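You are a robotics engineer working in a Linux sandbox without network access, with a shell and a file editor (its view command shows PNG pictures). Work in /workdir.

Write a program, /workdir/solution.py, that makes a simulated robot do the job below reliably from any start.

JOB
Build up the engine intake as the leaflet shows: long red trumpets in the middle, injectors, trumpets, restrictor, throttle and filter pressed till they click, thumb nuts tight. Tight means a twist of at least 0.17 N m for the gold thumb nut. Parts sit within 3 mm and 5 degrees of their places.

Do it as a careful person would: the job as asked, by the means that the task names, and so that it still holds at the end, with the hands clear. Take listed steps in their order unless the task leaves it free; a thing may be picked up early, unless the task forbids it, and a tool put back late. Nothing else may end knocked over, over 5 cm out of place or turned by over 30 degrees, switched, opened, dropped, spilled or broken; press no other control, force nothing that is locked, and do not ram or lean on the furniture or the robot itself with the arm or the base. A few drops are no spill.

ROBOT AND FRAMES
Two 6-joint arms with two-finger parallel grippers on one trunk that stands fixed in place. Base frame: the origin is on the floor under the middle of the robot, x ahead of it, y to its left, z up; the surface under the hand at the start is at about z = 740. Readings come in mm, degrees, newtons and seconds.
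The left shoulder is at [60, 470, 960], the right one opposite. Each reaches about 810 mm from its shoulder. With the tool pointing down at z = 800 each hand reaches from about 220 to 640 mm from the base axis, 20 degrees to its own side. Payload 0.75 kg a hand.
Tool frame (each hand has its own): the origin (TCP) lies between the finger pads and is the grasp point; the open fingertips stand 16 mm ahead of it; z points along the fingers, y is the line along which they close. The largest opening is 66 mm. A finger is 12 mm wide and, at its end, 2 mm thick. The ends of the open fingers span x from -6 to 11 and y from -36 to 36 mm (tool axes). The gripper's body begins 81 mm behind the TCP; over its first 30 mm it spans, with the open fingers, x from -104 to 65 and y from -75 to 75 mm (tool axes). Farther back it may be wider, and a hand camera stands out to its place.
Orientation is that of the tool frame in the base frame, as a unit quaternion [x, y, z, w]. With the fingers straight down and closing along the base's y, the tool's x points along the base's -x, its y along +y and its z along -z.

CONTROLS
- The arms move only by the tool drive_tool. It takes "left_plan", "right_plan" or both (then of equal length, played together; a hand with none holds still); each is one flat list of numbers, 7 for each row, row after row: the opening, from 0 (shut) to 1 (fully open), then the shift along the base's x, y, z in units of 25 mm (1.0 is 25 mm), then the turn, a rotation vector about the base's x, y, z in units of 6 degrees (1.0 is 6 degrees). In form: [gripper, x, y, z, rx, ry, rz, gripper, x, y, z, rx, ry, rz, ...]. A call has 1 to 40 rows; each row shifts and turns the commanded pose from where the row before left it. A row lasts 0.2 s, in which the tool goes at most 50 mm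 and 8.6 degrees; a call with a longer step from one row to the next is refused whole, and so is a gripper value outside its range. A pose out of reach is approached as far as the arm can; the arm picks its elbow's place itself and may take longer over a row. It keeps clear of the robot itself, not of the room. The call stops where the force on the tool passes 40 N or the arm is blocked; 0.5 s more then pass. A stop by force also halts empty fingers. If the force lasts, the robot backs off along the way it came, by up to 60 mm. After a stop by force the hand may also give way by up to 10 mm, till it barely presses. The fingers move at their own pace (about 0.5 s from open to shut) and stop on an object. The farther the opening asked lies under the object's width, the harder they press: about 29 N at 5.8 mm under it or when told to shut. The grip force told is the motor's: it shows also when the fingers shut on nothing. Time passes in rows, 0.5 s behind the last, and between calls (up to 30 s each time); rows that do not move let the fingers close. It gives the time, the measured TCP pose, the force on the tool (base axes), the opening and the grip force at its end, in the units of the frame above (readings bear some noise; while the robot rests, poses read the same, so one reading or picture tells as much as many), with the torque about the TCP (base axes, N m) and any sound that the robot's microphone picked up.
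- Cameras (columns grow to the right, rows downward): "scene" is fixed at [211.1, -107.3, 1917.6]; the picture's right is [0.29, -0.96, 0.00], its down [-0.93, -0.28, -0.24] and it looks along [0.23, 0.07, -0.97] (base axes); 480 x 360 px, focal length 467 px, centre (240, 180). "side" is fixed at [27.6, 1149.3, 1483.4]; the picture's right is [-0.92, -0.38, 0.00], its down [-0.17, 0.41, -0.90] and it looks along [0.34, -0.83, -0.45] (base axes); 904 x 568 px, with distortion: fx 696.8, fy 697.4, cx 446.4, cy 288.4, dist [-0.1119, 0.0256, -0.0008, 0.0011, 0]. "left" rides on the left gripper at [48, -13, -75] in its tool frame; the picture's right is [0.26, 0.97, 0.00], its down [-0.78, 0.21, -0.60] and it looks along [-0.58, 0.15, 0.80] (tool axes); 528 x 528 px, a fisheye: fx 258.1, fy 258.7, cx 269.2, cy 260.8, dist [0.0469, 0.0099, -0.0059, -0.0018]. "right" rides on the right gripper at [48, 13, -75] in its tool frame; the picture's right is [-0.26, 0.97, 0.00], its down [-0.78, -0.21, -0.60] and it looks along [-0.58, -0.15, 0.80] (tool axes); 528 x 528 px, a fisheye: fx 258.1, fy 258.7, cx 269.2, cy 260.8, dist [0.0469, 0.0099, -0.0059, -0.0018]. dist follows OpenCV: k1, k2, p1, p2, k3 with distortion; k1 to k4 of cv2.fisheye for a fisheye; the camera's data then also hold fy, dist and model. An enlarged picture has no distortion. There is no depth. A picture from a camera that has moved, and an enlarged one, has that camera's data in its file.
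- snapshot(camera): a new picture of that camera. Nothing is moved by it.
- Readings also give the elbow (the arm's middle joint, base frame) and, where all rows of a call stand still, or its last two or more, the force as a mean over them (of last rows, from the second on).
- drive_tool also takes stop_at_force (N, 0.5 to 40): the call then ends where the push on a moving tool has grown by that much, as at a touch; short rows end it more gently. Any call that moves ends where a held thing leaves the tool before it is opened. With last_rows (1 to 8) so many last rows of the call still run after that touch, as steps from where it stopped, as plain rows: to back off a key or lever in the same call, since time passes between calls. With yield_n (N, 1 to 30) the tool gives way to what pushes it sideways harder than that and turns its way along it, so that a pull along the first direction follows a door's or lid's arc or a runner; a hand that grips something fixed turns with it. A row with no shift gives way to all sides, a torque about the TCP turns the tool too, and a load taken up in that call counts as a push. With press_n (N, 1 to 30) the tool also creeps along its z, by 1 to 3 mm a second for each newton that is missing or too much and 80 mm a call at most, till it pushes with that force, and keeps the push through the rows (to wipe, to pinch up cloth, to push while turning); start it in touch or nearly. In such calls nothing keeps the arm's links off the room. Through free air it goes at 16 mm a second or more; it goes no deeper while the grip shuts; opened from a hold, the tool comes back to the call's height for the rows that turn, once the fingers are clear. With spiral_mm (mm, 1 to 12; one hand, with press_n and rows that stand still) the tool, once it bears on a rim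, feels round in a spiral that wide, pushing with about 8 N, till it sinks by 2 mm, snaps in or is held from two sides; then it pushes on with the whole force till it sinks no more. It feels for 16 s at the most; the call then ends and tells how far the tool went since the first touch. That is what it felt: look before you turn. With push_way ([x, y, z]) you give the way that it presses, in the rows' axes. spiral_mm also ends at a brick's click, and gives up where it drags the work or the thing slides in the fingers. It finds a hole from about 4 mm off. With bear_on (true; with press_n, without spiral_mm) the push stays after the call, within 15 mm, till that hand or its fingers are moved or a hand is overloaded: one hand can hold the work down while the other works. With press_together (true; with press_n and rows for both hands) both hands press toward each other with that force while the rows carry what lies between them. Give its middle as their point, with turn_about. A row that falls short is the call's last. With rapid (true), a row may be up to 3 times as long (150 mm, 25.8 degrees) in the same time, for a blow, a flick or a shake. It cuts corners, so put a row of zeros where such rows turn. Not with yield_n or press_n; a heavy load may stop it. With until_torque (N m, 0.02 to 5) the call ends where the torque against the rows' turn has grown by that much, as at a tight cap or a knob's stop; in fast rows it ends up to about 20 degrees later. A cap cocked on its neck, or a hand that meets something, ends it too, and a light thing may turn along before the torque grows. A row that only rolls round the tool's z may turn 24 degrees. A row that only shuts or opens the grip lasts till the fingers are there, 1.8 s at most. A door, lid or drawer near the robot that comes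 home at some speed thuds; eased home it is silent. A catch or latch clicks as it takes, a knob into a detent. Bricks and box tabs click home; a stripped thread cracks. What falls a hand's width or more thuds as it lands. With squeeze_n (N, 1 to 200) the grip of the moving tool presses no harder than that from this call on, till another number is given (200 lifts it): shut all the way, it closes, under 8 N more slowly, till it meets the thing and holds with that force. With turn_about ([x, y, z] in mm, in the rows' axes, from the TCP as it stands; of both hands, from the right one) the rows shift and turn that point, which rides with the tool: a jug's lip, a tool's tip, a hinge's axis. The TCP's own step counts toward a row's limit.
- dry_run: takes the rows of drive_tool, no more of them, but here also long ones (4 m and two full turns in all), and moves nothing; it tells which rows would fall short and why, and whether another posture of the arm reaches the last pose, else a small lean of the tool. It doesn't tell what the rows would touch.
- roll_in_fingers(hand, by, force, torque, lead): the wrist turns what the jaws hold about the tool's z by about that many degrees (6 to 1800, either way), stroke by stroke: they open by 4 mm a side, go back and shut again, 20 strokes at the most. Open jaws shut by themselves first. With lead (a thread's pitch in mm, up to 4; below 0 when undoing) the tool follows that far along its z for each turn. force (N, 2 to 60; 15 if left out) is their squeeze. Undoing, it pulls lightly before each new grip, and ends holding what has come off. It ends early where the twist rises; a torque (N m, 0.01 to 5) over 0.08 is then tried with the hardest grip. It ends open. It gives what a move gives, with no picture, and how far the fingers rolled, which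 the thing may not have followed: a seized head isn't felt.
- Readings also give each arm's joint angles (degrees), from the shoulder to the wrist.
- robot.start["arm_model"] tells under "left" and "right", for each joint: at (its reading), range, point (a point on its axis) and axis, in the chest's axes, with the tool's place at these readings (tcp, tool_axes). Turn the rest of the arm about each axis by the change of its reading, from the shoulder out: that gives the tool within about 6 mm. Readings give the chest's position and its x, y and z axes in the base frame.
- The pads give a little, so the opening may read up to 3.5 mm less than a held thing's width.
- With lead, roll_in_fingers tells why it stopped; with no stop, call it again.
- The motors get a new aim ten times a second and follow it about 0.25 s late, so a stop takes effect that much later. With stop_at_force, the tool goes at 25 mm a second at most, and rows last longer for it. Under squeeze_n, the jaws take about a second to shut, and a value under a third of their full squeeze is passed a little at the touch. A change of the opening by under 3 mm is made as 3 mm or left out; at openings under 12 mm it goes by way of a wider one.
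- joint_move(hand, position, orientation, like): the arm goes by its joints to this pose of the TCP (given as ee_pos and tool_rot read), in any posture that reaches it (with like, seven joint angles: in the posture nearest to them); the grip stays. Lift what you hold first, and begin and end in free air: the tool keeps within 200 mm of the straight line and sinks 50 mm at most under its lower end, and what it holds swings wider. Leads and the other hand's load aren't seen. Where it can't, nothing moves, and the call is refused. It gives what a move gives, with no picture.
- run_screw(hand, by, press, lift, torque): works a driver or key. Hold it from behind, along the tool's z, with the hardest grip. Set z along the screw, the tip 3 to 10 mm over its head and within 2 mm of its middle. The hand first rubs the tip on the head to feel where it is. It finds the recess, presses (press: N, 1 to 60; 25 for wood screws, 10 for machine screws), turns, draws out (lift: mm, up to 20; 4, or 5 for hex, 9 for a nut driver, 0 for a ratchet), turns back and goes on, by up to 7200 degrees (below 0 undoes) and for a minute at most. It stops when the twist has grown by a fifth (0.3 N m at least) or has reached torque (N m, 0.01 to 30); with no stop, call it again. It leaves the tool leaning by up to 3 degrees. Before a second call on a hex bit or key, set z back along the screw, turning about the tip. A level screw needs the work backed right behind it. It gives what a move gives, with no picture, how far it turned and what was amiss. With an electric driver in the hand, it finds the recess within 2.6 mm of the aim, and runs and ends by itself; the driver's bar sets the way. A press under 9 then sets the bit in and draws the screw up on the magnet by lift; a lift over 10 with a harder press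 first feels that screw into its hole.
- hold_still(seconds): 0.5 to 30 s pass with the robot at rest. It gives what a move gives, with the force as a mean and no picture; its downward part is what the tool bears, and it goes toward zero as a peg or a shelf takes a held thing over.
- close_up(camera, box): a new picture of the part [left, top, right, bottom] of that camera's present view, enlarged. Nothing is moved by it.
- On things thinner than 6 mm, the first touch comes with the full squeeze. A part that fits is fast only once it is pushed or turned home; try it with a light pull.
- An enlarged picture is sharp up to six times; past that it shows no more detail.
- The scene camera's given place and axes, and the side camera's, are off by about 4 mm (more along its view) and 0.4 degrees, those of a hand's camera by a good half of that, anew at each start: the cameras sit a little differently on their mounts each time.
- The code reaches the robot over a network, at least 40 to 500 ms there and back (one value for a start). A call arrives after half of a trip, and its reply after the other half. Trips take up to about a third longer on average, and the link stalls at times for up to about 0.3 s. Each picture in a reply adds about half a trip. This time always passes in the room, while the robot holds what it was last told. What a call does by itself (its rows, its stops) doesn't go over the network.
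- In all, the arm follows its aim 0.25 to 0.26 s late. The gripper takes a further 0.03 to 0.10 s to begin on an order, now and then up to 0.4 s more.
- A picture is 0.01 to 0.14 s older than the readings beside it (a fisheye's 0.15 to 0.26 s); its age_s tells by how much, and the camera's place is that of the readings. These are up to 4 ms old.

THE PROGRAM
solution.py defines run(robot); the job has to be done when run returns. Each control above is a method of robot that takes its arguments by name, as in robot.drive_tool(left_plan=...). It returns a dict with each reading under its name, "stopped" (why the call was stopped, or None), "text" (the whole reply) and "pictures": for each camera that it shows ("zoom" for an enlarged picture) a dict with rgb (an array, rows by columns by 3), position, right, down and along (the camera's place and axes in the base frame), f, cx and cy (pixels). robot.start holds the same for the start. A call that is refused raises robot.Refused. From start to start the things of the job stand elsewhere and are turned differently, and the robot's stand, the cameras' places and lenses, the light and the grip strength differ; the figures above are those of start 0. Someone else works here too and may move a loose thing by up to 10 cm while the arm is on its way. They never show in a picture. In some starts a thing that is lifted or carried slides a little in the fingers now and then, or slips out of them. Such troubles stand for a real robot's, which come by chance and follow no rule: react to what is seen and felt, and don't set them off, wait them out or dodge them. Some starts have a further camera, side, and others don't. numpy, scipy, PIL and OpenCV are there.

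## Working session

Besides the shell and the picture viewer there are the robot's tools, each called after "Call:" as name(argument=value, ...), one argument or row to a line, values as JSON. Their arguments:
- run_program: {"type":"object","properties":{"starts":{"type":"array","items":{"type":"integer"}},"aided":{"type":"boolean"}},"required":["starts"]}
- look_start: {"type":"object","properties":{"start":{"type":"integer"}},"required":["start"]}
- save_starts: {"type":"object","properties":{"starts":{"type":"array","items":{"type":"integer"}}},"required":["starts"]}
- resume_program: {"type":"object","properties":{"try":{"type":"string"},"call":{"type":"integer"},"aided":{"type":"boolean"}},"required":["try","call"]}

Start 0 reads:
clock: 0.0
left_ee_pos: [334.3, 110.9, 1008.1]
left_tool_rot: [0.002, 1.0, 0.006, -0.006]
left_force: [0.8, 0.4, -0.2]
left_moment: [0.01, -0.01, 0.0]
left_opening: 66.0
left_grip_force: 0.1
left_joint angles: [52.6, 19.4, 0.0, 73.6, 0.2, 88.0, 52.3]
left_elbow: [155.1, 346.2, 1223.0]
right_ee_pos: [259.9, -126.3, 1078.7]
right_tool_rot: [-0.002, 1.0, -0.007, -0.003]
right_force: [0.2, 0.1, -0.2]
right_moment: [0.0, 0.03, -0.01]
right_opening: 66.0
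right_grip_force: 0.1
right_joint angles: [59.8, 8.3, 0.0, 75.9, 0.0, 96.7, 59.6]
right_elbow: [111.0, -381.9, 1248.1]
chest position: [-0.0, -0.0, 960.0]
chest axes: [[1.0, 0.0, 0.0], [0.0, 1.0, 0.0], [0.0, 0.0, 1.0]]
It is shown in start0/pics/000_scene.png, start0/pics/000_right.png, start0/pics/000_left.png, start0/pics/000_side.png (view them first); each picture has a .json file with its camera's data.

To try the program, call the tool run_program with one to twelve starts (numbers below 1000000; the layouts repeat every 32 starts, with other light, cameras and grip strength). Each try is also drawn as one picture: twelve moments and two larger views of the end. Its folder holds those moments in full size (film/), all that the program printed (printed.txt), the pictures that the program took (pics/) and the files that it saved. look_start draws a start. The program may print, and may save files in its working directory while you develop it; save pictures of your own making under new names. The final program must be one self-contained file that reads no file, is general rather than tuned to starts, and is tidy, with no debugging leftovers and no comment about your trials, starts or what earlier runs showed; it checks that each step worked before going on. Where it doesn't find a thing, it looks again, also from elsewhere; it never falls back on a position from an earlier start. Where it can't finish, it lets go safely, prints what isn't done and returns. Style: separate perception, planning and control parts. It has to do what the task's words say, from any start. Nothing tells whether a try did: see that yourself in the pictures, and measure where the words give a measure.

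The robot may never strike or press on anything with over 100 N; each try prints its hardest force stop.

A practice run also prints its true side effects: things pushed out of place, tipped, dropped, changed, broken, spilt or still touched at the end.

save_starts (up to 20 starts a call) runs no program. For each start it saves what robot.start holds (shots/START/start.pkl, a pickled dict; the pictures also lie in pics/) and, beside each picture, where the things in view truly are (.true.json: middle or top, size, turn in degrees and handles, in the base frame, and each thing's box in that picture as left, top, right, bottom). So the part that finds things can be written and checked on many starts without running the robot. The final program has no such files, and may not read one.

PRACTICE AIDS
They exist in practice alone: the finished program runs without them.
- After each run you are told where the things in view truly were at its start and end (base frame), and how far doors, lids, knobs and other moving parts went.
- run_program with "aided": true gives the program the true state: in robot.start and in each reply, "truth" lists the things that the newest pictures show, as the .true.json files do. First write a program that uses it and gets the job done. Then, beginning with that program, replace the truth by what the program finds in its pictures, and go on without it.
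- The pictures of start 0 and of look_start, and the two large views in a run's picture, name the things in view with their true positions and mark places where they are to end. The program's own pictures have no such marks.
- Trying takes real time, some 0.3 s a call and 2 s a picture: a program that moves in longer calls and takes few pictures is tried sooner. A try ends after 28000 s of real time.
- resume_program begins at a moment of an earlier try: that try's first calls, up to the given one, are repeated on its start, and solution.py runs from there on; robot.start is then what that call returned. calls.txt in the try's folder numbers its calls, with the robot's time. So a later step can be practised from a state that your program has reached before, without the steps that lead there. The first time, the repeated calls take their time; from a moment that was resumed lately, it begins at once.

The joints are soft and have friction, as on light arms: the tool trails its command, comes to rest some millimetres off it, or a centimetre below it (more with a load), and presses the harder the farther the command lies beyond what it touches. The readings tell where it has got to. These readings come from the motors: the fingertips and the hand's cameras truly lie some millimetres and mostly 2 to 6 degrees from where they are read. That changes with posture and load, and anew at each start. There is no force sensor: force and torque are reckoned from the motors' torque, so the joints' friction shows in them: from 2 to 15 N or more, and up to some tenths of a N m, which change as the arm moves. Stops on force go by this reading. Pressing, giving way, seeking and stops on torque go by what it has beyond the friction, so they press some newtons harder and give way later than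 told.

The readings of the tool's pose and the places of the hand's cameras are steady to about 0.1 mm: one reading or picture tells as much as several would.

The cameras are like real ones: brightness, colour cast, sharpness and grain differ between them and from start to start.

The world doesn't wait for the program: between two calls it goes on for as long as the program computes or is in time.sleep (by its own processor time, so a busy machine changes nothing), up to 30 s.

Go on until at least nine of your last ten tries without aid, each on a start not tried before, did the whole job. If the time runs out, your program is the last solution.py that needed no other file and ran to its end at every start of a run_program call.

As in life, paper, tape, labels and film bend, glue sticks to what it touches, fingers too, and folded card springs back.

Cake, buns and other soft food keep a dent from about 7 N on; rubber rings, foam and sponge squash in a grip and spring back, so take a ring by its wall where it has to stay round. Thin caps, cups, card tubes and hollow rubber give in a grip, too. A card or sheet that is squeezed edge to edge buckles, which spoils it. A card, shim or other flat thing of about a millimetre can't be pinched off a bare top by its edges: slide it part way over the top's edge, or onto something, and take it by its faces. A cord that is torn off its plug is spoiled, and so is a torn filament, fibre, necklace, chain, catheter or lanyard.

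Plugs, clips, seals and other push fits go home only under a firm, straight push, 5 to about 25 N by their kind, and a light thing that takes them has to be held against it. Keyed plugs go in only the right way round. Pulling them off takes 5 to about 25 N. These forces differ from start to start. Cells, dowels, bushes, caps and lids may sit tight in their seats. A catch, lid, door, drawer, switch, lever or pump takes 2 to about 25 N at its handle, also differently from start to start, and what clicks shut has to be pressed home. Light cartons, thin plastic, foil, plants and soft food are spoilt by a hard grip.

```bash
cd /workdir; ls -laR . | head -60; nproc; free -g; python3 -c "import cv2, scipy, numpy; print(cv2.__version__, scipy.__version__, numpy.__version__)"; python3 --version; pip list 2>/dev/null
```

```text
.:
total 16
drwxr-xr-x  4 agent agent 4096 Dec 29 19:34 .
drwxr-xr-x 22 root  root  4096 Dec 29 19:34 ..
drwxr-xr-x  2 agent agent 4096 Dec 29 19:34 pics
drwxr-xr-x  3 agent agent 4096 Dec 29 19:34 start0

./pics:
total 8
drwxr-xr-x 2 agent agent 4096 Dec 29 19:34 .
drwxr-xr-x 4 agent agent 4096 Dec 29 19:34 ..

./start0:
total 12
drwxr-xr-x 3 agent agent 4096 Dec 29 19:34 .
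drwxr-xr-x 4 agent agent 4096 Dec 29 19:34 ..
drwxr-xr-x 2 agent agent 4096 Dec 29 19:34 pics

./start0/pics:
total 1736
drwxr-xr-x 2 agent agent   4096 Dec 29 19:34 .
drwxr-xr-x 3 agent agent   4096 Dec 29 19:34 ..
-rw-r--r-- 1 agent agent    272 Jan  1  1970 000_left.json
-rw-r--r-- 1 agent agent 399413 Jan  1  1970 000_left.png
-rw-r--r-- 1 agent agent    275 Jan  1  1970 000_right.json
-rw-r--r-- 1 agent agent 402194 Jan  1  1970 000_right.png
-rw-r--r-- 1 agent agent    196 Jan  1  1970 000_scene.json
-rw-r--r-- 1 agent agent 306780 Jan  1  1970 000_scene.png
-rw-r--r-- 1 agent agent    276 Jan  1  1970 000_side.json
-rw-r--r-- 1 agent agent 634948 Jan  1  1970 000_side.png
2
               total        used        free      shared  buff/cache   available
Mem:               3           0           3           0           0           3
Swap:              0           0           0
4.12.0 1.16.1 2.3.5
Python 3.13.15
```

View /workdir/start0/pics/000_scene.png

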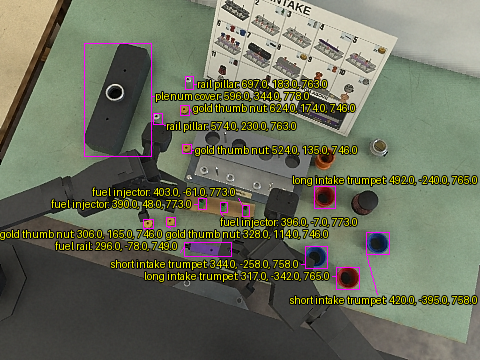

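View /workdir/start0/pics/000_right.png

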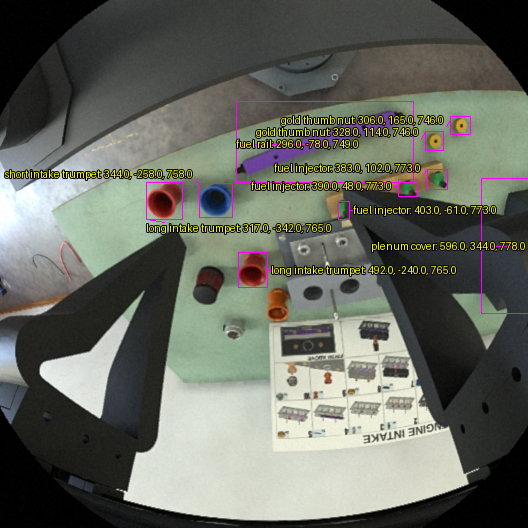

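View /workdir/start0/pics/000_left.png

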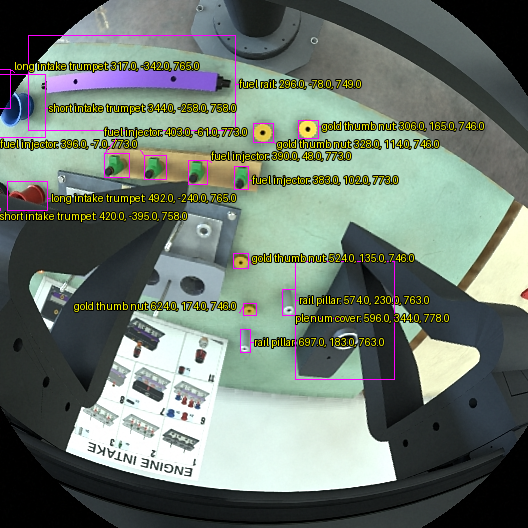

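View /workdir/start0/pics/000_side.png

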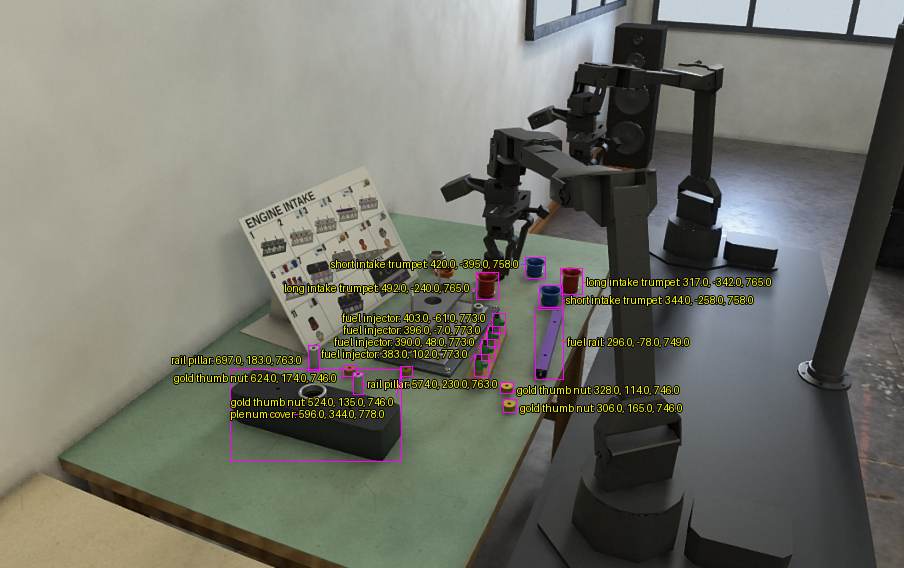

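Call:
save_starts(
  starts=[0,1,2,3,4,5,6,7,8,9,10,11,12,13,14,15],
)

```text
shots/0: start.pkl, pics/000_scene.true.json, pics/000_right.true.json, pics/000_left.true.json, pics/000_side.true.json
shots/1: start.pkl, pics/000_scene.true.json, pics/000_right.true.json, pics/000_left.true.json, pics/000_side.true.json
shots/2: start.pkl, pics/000_scene.true.json, pics/000_right.true.json, pics/000_left.true.json, pics/000_side.true.json
shots/3: start.pkl, pics/000_scene.true.json, pics/000_right.true.json, pics/000_left.true.json, pics/000_side.true.json
shots/4: start.pkl, pics/000_scene.true.json, pics/000_right.true.json, pics/000_left.true.json, pics/000_side.true.json
shots/5: start.pkl, pics/000_scene.true.json, pics/000_right.true.json, pics/000_left.true.json, pics/000_side.true.json
shots/6: start.pkl, pics/000_scene.true.json, pics/000_right.true.json, pics/000_left.true.json, pics/000_side.true.json
shots/7: start.pkl, pics/000_scene.true.json, pics/000_right.true.json, pics/000_left.true.json, pics/000_side.true.json
shots/8: start.pkl, pics/000_scene.true.json, pics/000_right.true.json, pics/000_left.true.json, pics/000_side.true.json
shots/9: start.pkl, pics/000_scene.true.json, pics/000_right.true.json, pics/000_left.true.json, pics/000_side.true.json
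shots/10: start.pkl, pics/000_scene.true.json, pics/000_right.true.json, pics/000_left.true.json, pics/000_side.true.json
shots/11: start.pkl, pics/000_scene.true.json, pics/000_right.true.json, pics/000_left.true.json, pics/000_side.true.json
shots/12: start.pkl, pics/000_scene.true.json, pics/000_right.true.json, pics/000_left.true.json, pics/000_side.true.json
shots/13: start.pkl, pics/000_scene.true.json, pics/000_right.true.json, pics/000_left.true.json, pics/000_side.true.json
shots/14: start.pkl, pics/000_scene.true.json, pics/000_right.true.json, pics/000_left.true.json, pics/000_side.true.json
shots/15: start.pkl, pics/000_scene.true.json, pics/000_right.true.json, pics/000_left.true.json, pics/000_side.true.json
```

```bash
cd /workdir; cat start0/pics/*.json; ls -R shots | head -40
```

```text
{"position": [288.1, 98.6, 1083.8], "right": [-0.2532, 0.9672, 0.0159], "down": [0.7833, 0.1954, 0.5901], "along": [0.5677, 0.1619, -0.8072], "f": 258.1, "cx": 269.2, "cy": 260.8, "fy": 258.7, "dist": [0.0469, 0.0099, -0.0059, -0.0018], "model": "fisheye", "age_s": 0.201}{"position": [212.9, -112.3, 1152.7], "right": [0.252, 0.9676, -0.0142], "down": [0.7809, -0.1946, 0.5936], "along": [0.5717, -0.1607, -0.8046], "f": 258.1, "cx": 269.2, "cy": 260.8, "fy": 258.7, "dist": [0.0469, 0.0099, -0.0059, -0.0018], "model": "fisheye", "age_s": 0.182}{"position": [211.1, -107.3, 1917.6], "right": [0.2865, -0.9581, 0.0], "down": [-0.9303, -0.2782, -0.2391], "along": [0.2291, 0.0685, -0.971], "f": 467.0, "cx": 240.0, "cy": 180.0, "age_s": 0.101}{"position": [27.6, 1149.3, 1483.4], "right": [-0.9241, -0.3821, 0.0], "down": [-0.1703, 0.4118, -0.8952], "along": [0.3421, -0.8273, -0.4456], "f": 696.8, "cx": 446.4, "cy": 288.4, "fy": 697.4, "dist": [-0.1119, 0.0256, -0.0008, 0.0011, 0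], "model": "radial", "age_s": 0.073}shots:
0
1
10
11
12
13
14
15
2
3
4
5
6
7
8
9

shots/0:
pics
start.pkl

shots/0/pics:
000_left.json
000_left.png
000_left.true.json
000_right.json
000_right.png
000_right.true.json
000_scene.json
000_scene.png
000_scene.true.json
000_side.json
000_side.png
000_side.true.json

shots/1:
pics
start.pkl
```

```bash
cd /workdir; cat shots/0/pics/000_scene.true.json; echo; python3 -c "
import pickle
s=pickle.load(open('shots/0/start.pkl','rb'))
for k,v in s.items():
    if k=='pictures':
        for c,p in v.items(): print(c,{a:(b.shape if a=='rgb' else b) for a,b in p.items()})
    else: print(k,':',v)
"
```

```text
{"time_s": 0.0, "things": [{"name": "rail pillar", "centre": [574.0, 230.0, 763.0], "size": [18.0, 18.0, 46.0], "yaw": -113.0, "tilt": 0, "foot_top_z": [740.0, 786.0], "box": [153, 113, 162, 124]}, {"name": "rail pillar", "centre": [697.0, 183.0, 763.0], "size": [18.0, 18.0, 46.0], "yaw": -118.0, "tilt": 0, "foot_top_z": [740.0, 786.0], "box": [185, 76, 193, 89]}, {"name": "fuel rail", "centre": [296.0, -78.0, 749.0], "size": [276.0, 22.0, 18.0], "yaw": -83.0, "tilt": 0, "foot_top_z": [740.0, 758.0], "box": [184, 242, 231, 256]}, {"name": "plenum cover", "centre": [596.0, 344.0, 778.0], "size": [290.0, 82.0, 76.0], "yaw": 1.0, "tilt": 0, "foot_top_z": [740.0, 816.0], "box": [84, 43, 151, 156]}, {"name": "fuel injector", "centre": [383.0, 102.0, 773.0], "size": [16.0, 24.0, 53.0], "yaw": -83.0, "tilt": 0, "foot_top_z": [747.0, 800.0]}, {"name": "fuel injector", "centre": [390.0, 48.0, 773.0], "size": [16.0, 24.0, 53.0], "yaw": -83.0, "tilt": 0, "foot_top_z": [747.0, 800.0], "box": [198, 198, 206, 209]}, {"name": "fuel injector", "centre": [396.0, -7.0, 773.0], "size": [16.0, 24.0, 53.0], "yaw": -83.0, "tilt": 0, "foot_top_z": [747.0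, 800.0], "box": [220, 202, 227, 212]}, {"name": "fuel injector", "centre": [403.0, -61.0, 773.0], "size": [16.0, 24.0, 53.0], "yaw": -83.0, "tilt": 0, "foot_top_z": [747.0, 800.0], "box": [242, 205, 249, 216]}, {"name": "gold thumb nut", "centre": [328.0, 114.0, 746.0], "size": [23.0, 23.0, 13.0], "yaw": -94.0, "tilt": 0, "foot_top_z": [740.0, 753.0], "box": [166, 217, 175, 226]}, {"name": "gold thumb nut", "centre": [306.0, 165.0, 746.0], "size": [23.0, 23.0, 13.0], "yaw": -103.0, "tilt": 0, "foot_top_z": [740.0, 753.0], "box": [143, 219, 153, 228]}, {"name": "short intake trumpet", "centre": [344.0, -258.0, 758.0], "size": [52.0, 52.0, 36.0], "yaw": -93.0, "tilt": 0, "foot_top_z": [740.0, 776.0], "box": [305, 246, 327, 268]}, {"name": "long intake trumpet", "centre": [317.0, -342.0, 765.0], "size": [52.0, 52.0, 50.0], "yaw": -124.0, "tilt": 0, "foot_top_z": [740.0, 790.0], "box": [336, 267, 359, 289]}, {"name": "long intake trumpet", "centre": [492.0, -240.0, 765.0], "size": [52.0, 52.0, 50.0], "yaw": -101.0, "tilt": 0, "foot_top_z": [740.0, 790.0], "box": [314, 186, 335, 208]}, {"name": "short intake trumpet", "centre": [420.0, -395.0, 758.0], "size": [52.0, 52.0, 36.0], "yaw": -108.0, "tilt": 0, "foot_top_z": [740.0, 776.0], "box": [366, 232, 389, 254]}, {"name": "gold thumb nut", "centre": [524.0, 135.0, 746.0], "size": [23.0, 23.0, 13.0], "yaw": -76.0, "tilt": 0, "foot_top_z": [740.0, 753.0], "box": [182, 144, 191, 153]}, {"name": "gold thumb nut", "centre": [624.0, 174.0, 746.0], "size": [23.0, 23.0, 13.0], "yaw": -63.0, "tilt": 0, "foot_top_z": [740.0, 753.0], "box": [180, 105, 189, 115]}]}
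stopped : None
text : clock: 0.0
left_ee_pos: [334.3, 110.9, 1008.1]
left_tool_rot: [0.002, 1.0, 0.006, -0.006]
left_force: [0.8, 0.4, -0.2]
left_moment: [0.01, -0.01, 0.0]
left_opening: 66.0
left_grip_force: 0.1
left_joint angles: [52.6, 19.4, 0.0, 73.6, 0.2, 88.0, 52.3]
left_elbow: [155.1, 346.2, 1223.0]
right_ee_pos: [259.9, -126.3, 1078.7]
right_tool_rot: [-0.002, 1.0, -0.007, -0.003]
right_force: [0.2, 0.1, -0.2]
right_moment: [0.0, 0.03, -0.01]
right_opening: 66.0
right_grip_force: 0.1
right_joint angles: [59.8, 8.3, 0.0, 75.9, 0.0, 96.7, 59.6]
right_elbow: [111.0, -381.9, 1248.1]
chest position: [-0.0, -0.0, 960.0]
chest axes: [[1.0, 0.0, 0.0], [0.0, 1.0, 0.0], [0.0, 0.0, 1.0]]
clock : 0.0
left_ee_pos : [334.3, 110.9, 1008.1]
left_tool_rot : [0.002, 1.0, 0.006, -0.006]
left_force : [0.8, 0.4, -0.2]
left_moment : [0.01, -0.01, 0.0]
left_opening : 66.0
left_grip_force : 0.1
left_joint angles : [52.6, 19.4, 0.0, 73.6, 0.2, 88.0, 52.3]
left_elbow : [155.1, 346.2, 1223.0]
right_ee_pos : [259.9, -126.3, 1078.7]
right_tool_rot : [-0.002, 1.0, -0.007, -0.003]
right_force : [0.2, 0.1, -0.2]
right_moment : [0.0, 0.03, -0.01]
right_opening : 66.0
right_grip_force : 0.1
right_joint angles : [59.8, 8.3, 0.0, 75.9, 0.0, 96.7, 59.6]
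right_elbow : [111.0, -381.9, 1248.1]
chest position : [-0.0, -0.0, 960.0]
chest axes : [[1.0, 0.0, 0.0], [0.0, 1.0, 0.0], [0.0, 0.0, 1.0]]
scene {'position': array([ 211.1, -107.3, 1917.6]), 'right': array([ 0.2865, -0.9581,  0.    ]), 'down': array([-0.9303, -0.2782, -0.2391]), 'along': array([ 0.2291,  0.0685, -0.971 ]), 'f': 467.0, 'cx': 240.0, 'cy': 180.0, 'age_s': 0.101, 'rgb': (360, 480, 3)}
right {'position': array([ 212.9, -112.3, 1152.7]), 'right': array([ 0.252 ,  0.9676, -0.0142]), 'down': array([ 0.7809, -0.1946,  0.5936]), 'along': array([ 0.5717, -0.1607, -0.8046]), 'f': 258.1, 'cx': 269.2, 'cy': 260.8, 'fy': 258.7, 'dist': array([ 0.0469,  0.0099, -0.0059, -0.0018]), 'model': 'fisheye', 'age_s': 0.182, 'rgb': (528, 528, 3)}
left {'position': array([ 288.1,   98.6, 1083.8]), 'right': array([-0.2532,  0.9672,  0.0159]), 'down': array([0.7833, 0.1954, 0.5901]), 'along': array([ 0.5677,  0.1619, -0.8072]), 'f': 258.1, 'cx': 269.2, 'cy': 260.8, 'fy': 258.7, 'dist': array([ 0.0469,  0.0099, -0.0059, -0.0018]), 'model': 'fisheye', 'age_s': 0.201, 'rgb': (528, 528, 3)}
side {'position': array([  27.6, 1149.3, 1483.4]), 'right': array([-0.9241, -0.3821,  0.    ]), 'down': array([-0.1703,  0.4118, -0.8952]), 'along': array([ 0.3421, -0.8273, -0.4456]), 'f': 696.8, 'cx': 446.4, 'cy': 288.4, 'fy': 697.4, 'dist': array([-0.1119,  0.0256, -0.0008,  0.0011,  0.    ]), 'model': 'radial', 'age_s': 0.073, 'rgb': (568, 904, 3)}
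arm_model : {'left': {'at': [52.59, 19.37, 0.0, 73.59, 0.15, 88.04, 52.32], 'range': [[-175.0, 175.0], [-104.0, 70.0], [0.0, 0.0], [2.0, 178.0], [-175.0, 175.0], [-105.0, 126.0], [-175.0, 175.0]], 'point': [[60.0, 470.0, -48.1], [60.0, 470.0, 0.0], [60.0, 470.0, 0.0], [154.6, 346.3, 263.3], [275.9, 187.7, 252.9], [336.6, 108.4, 247.8], [335.3, 109.7, 143.0]], 'axis': [[0.0, 0.0, -1.0], [0.7943, 0.6075, 0.0], [0.0, 0.0, 0.0], [0.7943, 0.6075, 0.0], [-0.6067, 0.7932, 0.0517], [0.7942, 0.6076, -0.0026], [0.0127, -0.0123, 0.9998]], 'slides': [False, False, False, False, False, False, False], 'tcp': [334.1, 110.8, 48.1], 'tool_axes': [[-0.9999, 0.0037, 0.012], [0.0039, 0.9999, 0.0122], [-0.0119, 0.0123, -0.9999]]}, 'right': {'at': [59.83, 8.31, 0.0, 75.92, 0.01, 96.71, 59.59], 'range': [[-175.0, 175.0], [-104.0, 70.0], [0.0, 0.0], [2.0, 178.0], [-175.0, 175.0], [-105.0, 126.0], [-175.0, 175.0]], 'point': [[60.0, -470.0, -48.0], [60.0, -470.0, 0.0], [60.0, -470.0, 0.0], [111.4, -381.6, 288.2], [211.4, -209.5, 308.4], [261.4, -123.5, 318.4], [260.5, -125.0, 213.7]], 'axis': [[0.0, 0.0, 1.0], [-0.8646, 0.5025, 0.0], [0.0, 0.0, 0.0], [-0.8646, 0.5025, 0.0], [0.5, 0.8602, 0.1006], [-0.8646, 0.5025, 0.0002], [-0.0084, -0.0141, -0.9999]], 'slides': [False, False, False, False, False, False, False], 'tcp': [259.8, -126.3, 118.7], 'tool_axes': [[-1.0, -0.0034, 0.0077], [-0.0035, 0.9999, -0.014], [-0.0076, -0.0141, -0.9999]]}}
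```

View /workdir/shots/0/pics/000_side.png

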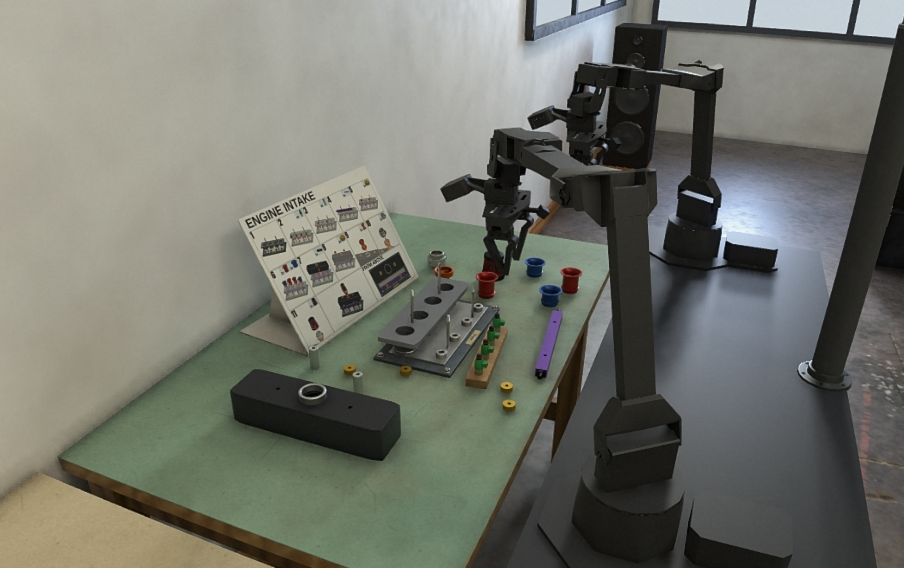

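```bash
cd /workdir; mkdir -p tmp; python3 -c "
from PIL import Image
W=Image.new('RGB',(480*4,360*4))
for i in range(16):
    W.paste(Image.open(f'shots/{i}/pics/000_scene.png'),(480*(i%4),360*(i//4)))
W.save('tmp/m.png')
"; for i in 0 1 2 3 4 5 6 7 8 9 10 11 12 13 14 15; do ls shots/$i/pics | grep png | tr '\n' ' '; echo; done
cat > solution.py <<'E'
def run(robot):
    r=robot.close_up(camera='side', box=[230,160,430,360])
    print(r['text'])
    r=robot.close_up(camera='scene', box=[200,0,380,135])
    print(r['text'], {k:v for k,v in r['pictures']['zoom'].items() if k!='rgb'}, r['pictures']['zoom']['rgb'].shape)
    r=robot.close_up(camera='right', box=[260,300,440,460])
    print(r['text'], {k:v for k,v in r['pictures']['zoom'].items() if k!='rgb'}, r['pictures']['zoom']['rgb'].shape)
    r=robot.close_up(camera='side', box=[370,250,520,400])
    r=robot.close_up(camera='scene', box=[170,110,330,230])
    print(dir(robot))
E
```

```text
000_left.png 000_right.png 000_scene.png 000_side.png 
000_left.png 000_right.png 000_scene.png 000_side.png 
000_left.png 000_right.png 000_scene.png 000_side.png 
000_left.png 000_right.png 000_scene.png 000_side.png 
000_left.png 000_right.png 000_scene.png 000_side.png 
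000_left.png 000_right.png 000_scene.png 000_side.png 
000_left.png 000_right.png 000_scene.png 000_side.png 
000_left.png 000_right.png 000_scene.png 000_side.png 
000_left.png 000_right.png 000_scene.png 000_side.png 
000_left.png 000_right.png 000_scene.png 000_side.png 
000_left.png 000_right.png 000_scene.png 000_side.png 
000_left.png 000_right.png 000_scene.png 000_side.png 
000_left.png 000_right.png 000_scene.png 000_side.png 
000_left.png 000_right.png 000_scene.png 000_side.png 
000_left.png 000_right.png 000_scene.png 000_side.png 
000_left.png 000_right.png 000_scene.png 000_side.png 
```

View /workdir/tmp/m.png

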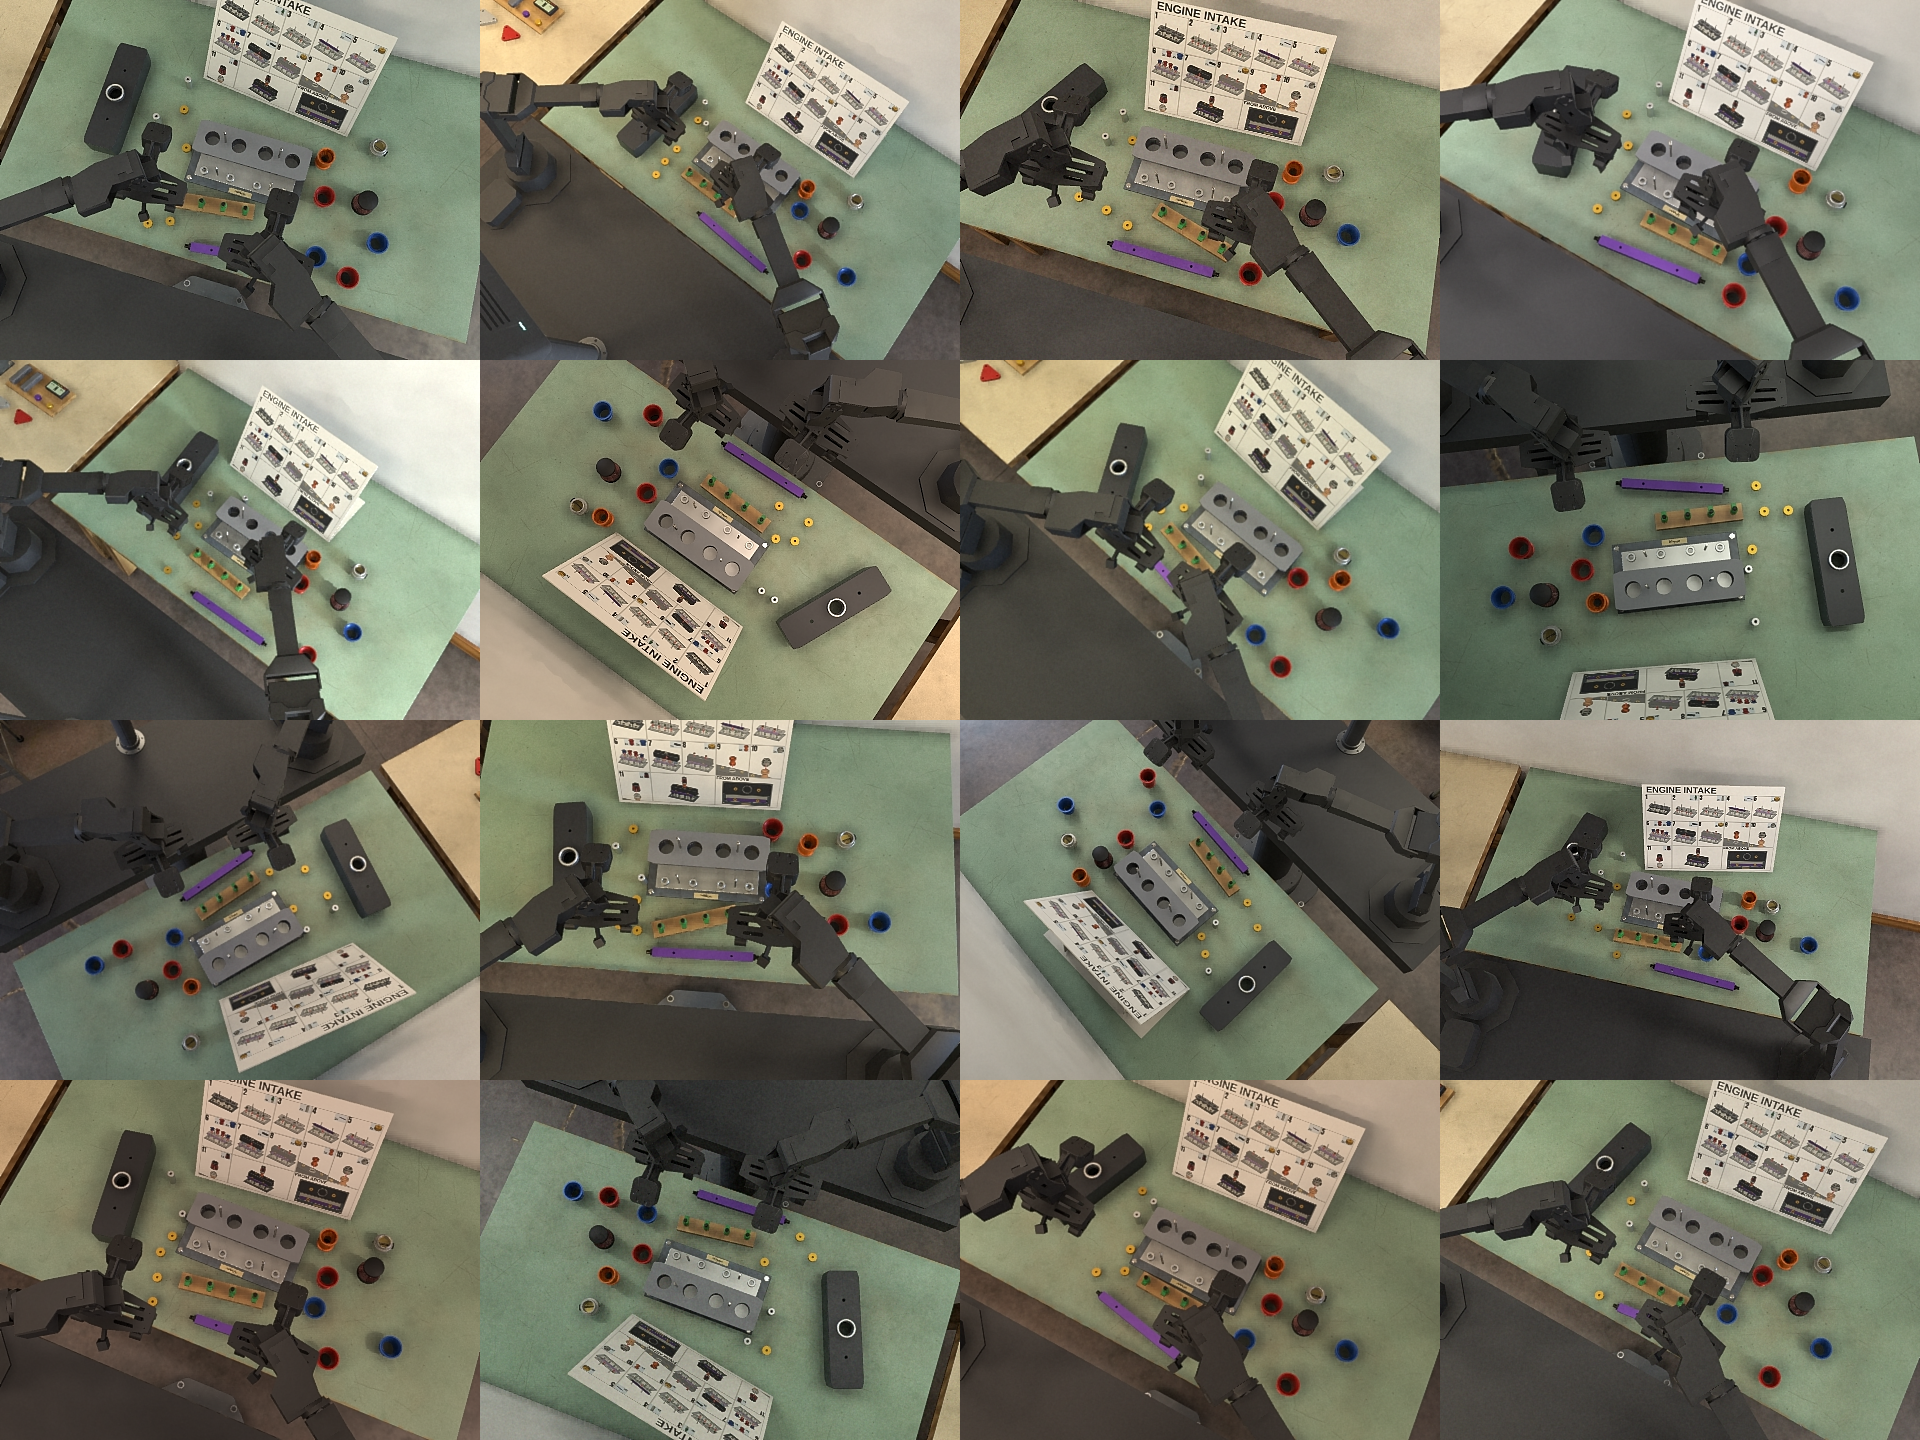

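Call:
run_program(
  starts=[0],
  aided=true,
)

```text
start 0: the program ran to its end; ended at 3 s after 5 calls; force stops 0; side effects: none; picture: runs/002_start0/film.png
truly, at the start (base frame, mm): rail pillar middle [574.0, 230.0, 763.0], turned -113.0 degrees; rail pillar middle [697.0, 183.0, 763.0], turned -118.0 degrees; fuel rail middle [296.0, -78.0, 749.0], turned -83.0 degrees; plenum cover middle [596.0, 344.0, 778.0], turned 1.0 degrees; fuel injector middle [383.0, 102.0, 773.0], turned -83.0 degrees; fuel injector middle [390.0, 48.0, 773.0], turned -83.0 degrees; fuel injector middle [396.0, -7.0, 773.0], turned -83.0 degrees; fuel injector middle [403.0, -61.0, 773.0], turned -83.0 degrees; gold thumb nut middle [328.0, 114.0, 746.0], turned -94.0 degrees; gold thumb nut middle [306.0, 165.0, 746.0], turned -103.0 degrees; short intake trumpet middle [344.0, -258.0, 758.0], turned -93.0 degrees; long intake trumpet middle [317.0, -342.0, 765.0], turned -124.0 degrees; long intake trumpet middle [492.0, -240.0, 765.0], turned -101.0 degrees; short intake trumpet middle [420.0, -395.0, 758.0], turned -108.0 degrees; gold thumb nut middle [524.0, 135.0, 746.0], turned -76.0 degrees; gold thumb nut middle [624.0, 174.0, 746.0], turned -63.0 degrees
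truly, at the end (base frame, mm): rail pillar middle [574.0, 230.0, 763.0], turned -113.0 degrees; rail pillar middle [697.0, 183.0, 763.0], turned -118.0 degrees; fuel rail middle [296.0, -78.0, 749.0], turned -83.0 degrees; plenum cover middle [596.0, 344.0, 778.0], turned 1.0 degrees; fuel injector middle [383.0, 102.0, 773.0], turned -83.0 degrees; fuel injector middle [390.0, 48.0, 773.0], turned -83.0 degrees; fuel injector middle [396.0, -7.0, 773.0], turned -83.0 degrees; fuel injector middle [403.0, -61.0, 773.0], turned -83.0 degrees; gold thumb nut middle [328.0, 114.0, 746.0], turned -94.0 degrees; gold thumb nut middle [306.0, 165.0, 746.0], turned -103.0 degrees; short intake trumpet middle [344.0, -258.0, 758.0], turned -93.0 degrees; long intake trumpet middle [317.0, -342.0, 765.0], turned -124.0 degrees; long intake trumpet middle [492.0, -240.0, 765.0], turned -101.0 degrees; short intake trumpet middle [420.0, -395.0, 758.0], turned -108.0 degrees; gold thumb nut middle [524.0, 135.0, 746.0], turned -76.0 degrees; gold thumb nut middle [624.0, 174.0, 746.0], turned -63.0 degrees
2.81 times; it has an f, cx and cy of its own
2.67 times; it has an f, cx and cy of its own {'position': array([ 211.1, -107.3, 1917.6]), 'right': array([ 0.2865, -0.9581,  0.    ]), 'down': array([-0.9303, -0.2782, -0.2391]), 'along': array([ 0.2291,  0.0685, -0.971 ]), 'f': 1245.4, 'cx': 106.7, 'cy': 480.0, 'age_s': 0.064} (360, 480, 3)
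2.06 times; it has an f, cx and cy of its own {'position': array([ 212.9, -112.3, 1152.8]), 'right': array([ 0.2519,  0.9677, -0.0139]), 'down': array([ 0.7812, -0.1948,  0.5931]), 'along': array([ 0.5713, -0.1603, -0.805 ]), 'f': 531.2, 'cx': 22.6, 'cy': -70.6, 'age_s': 0.193} (528, 528, 3)
['Refused', '__class__', '__delattr__', '__dict__', '__dir__', '__doc__', '__eq__', '__firstlineno__', '__format__', '__ge__', '__getattr__', '__getattribute__', '__getstate__', '__gt__', '__hash__', '__init__', '__init_subclass__', '__le__', '__lt__', '__module__', '__ne__', '__new__', '__reduce__', '__reduce_ex__', '__repr__', '__setattr__', '__sizeof__', '__static_attributes__', '__str__', '__subclasshook__', '__weakref__', '_answer', '_n', 'start']
```

```bash
cd /workdir; ls -R runs | head -50; cat runs/002_start0/calls.txt
```

```text
runs:
002_start0

runs/002_start0:
calls.txt
film
film.png
pics
printed.txt
solution.py

runs/002_start0/film:
00_0s.png
01_0s.png
02_0s.png
03_0s.png
04_0s.png
05_0s.png
06_3s.png
07_3s.png
08_3s.png
09_3s.png
10_3s.png
11_3s.png

runs/002_start0/pics:
000_left.json
000_left.png
000_right.json
000_right.png
000_scene.json
000_scene.png
000_side.json
000_side.png
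001_zoom.json
001_zoom.png
002_zoom.json
002_zoom.png
003_zoom.json
003_zoom.png
004_zoom.json
004_zoom.png
005_zoom.json
005_zoom.png
1 0.2 s close_up
2 0.8 s close_up
3 1.2 s close_up
4 1.8 s close_up
5 2.3 s close_up
```

View /workdir/runs/002_start0/film.png

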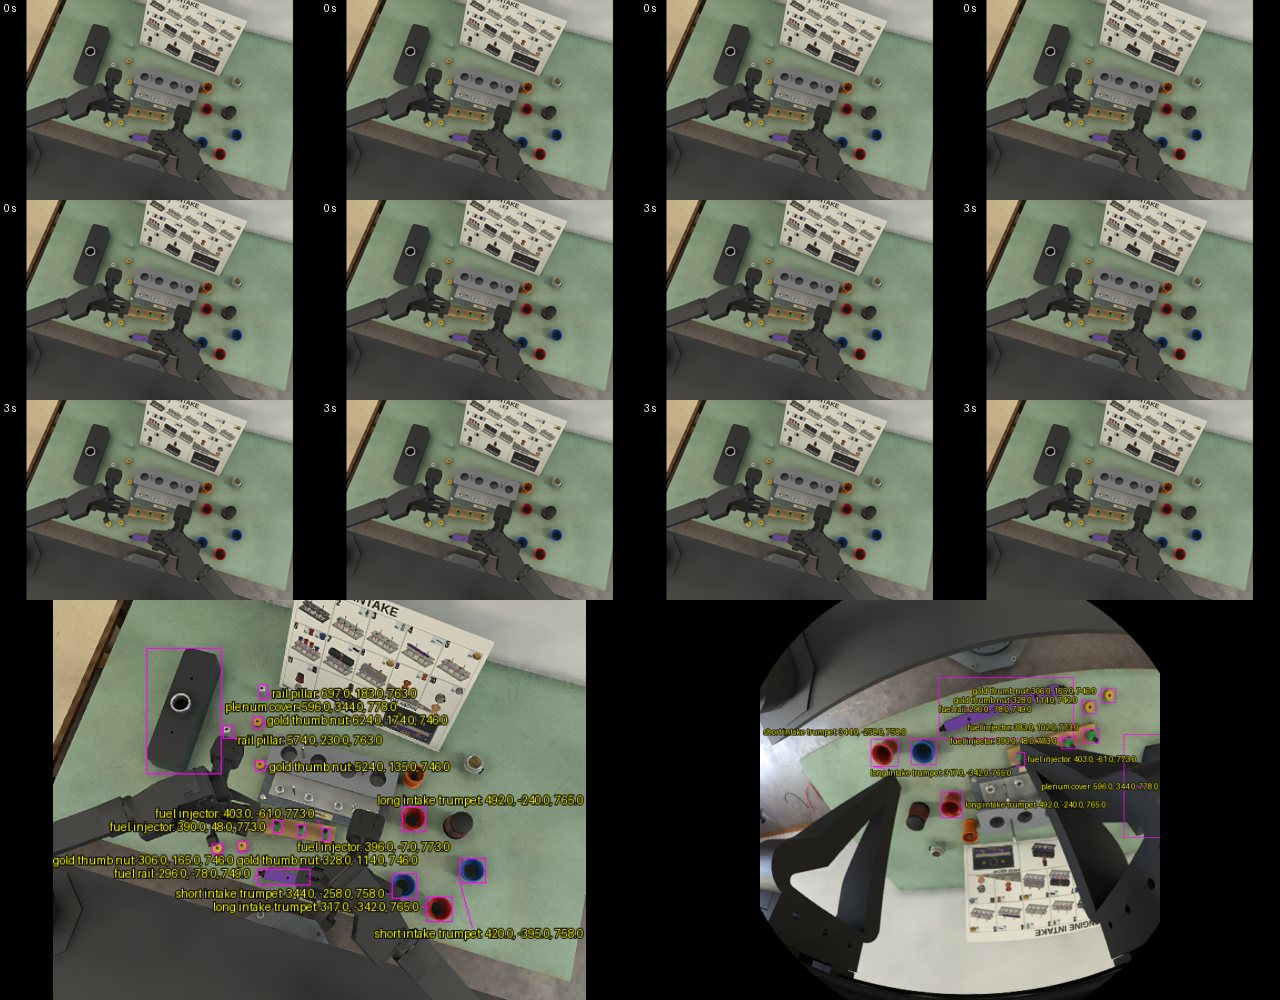

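View /workdir/runs/002_start0/pics/001_zoom.png

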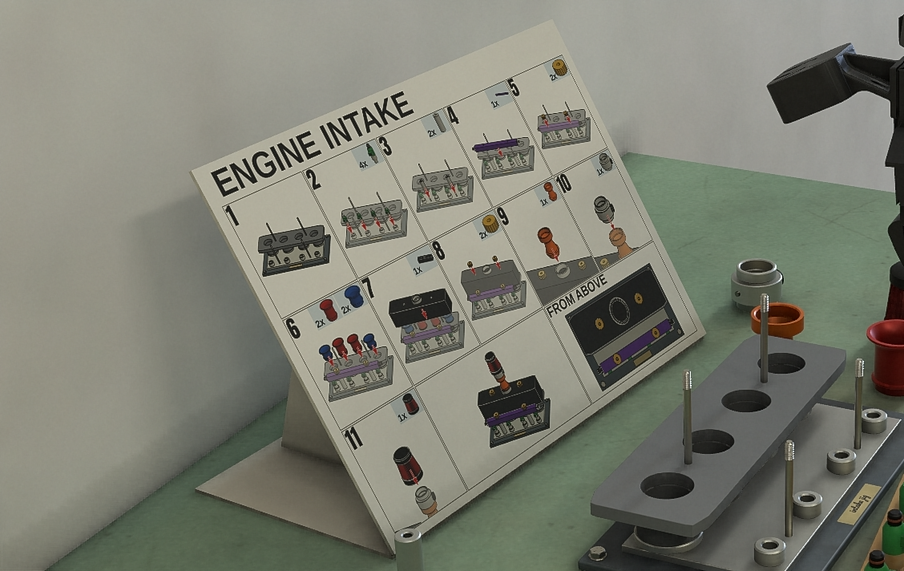

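View /workdir/runs/002_start0/pics/004_zoom.png

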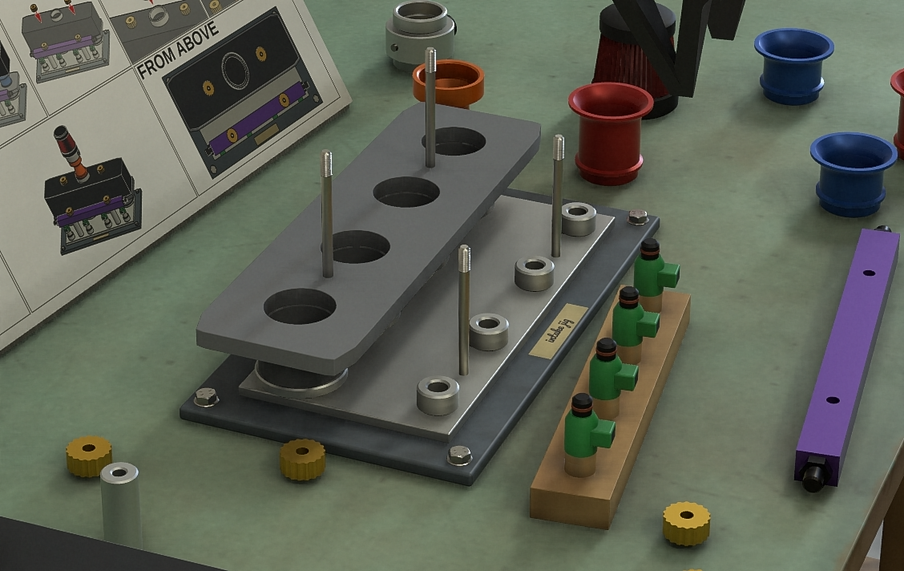

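View /workdir/runs/002_start0/pics/003_zoom.png

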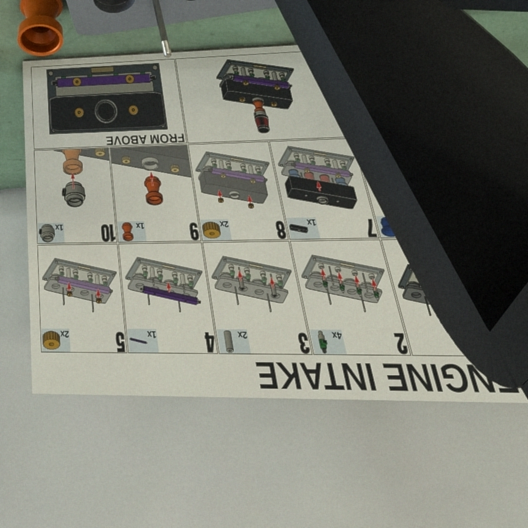

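```bash
cd /workdir; cat > solution.py <<'E'
import numpy as np
def run(robot):
    print(robot.start['truth'] if 'truth' in robot.start else None)
    for y in (0,45,90):
        for x in (185,245,305):
            r=robot.close_up(camera='scene', box=[x,y,x+80,y+60])
    print(r['text'])
    print(r.keys())
E
```

```text
(no output)
```

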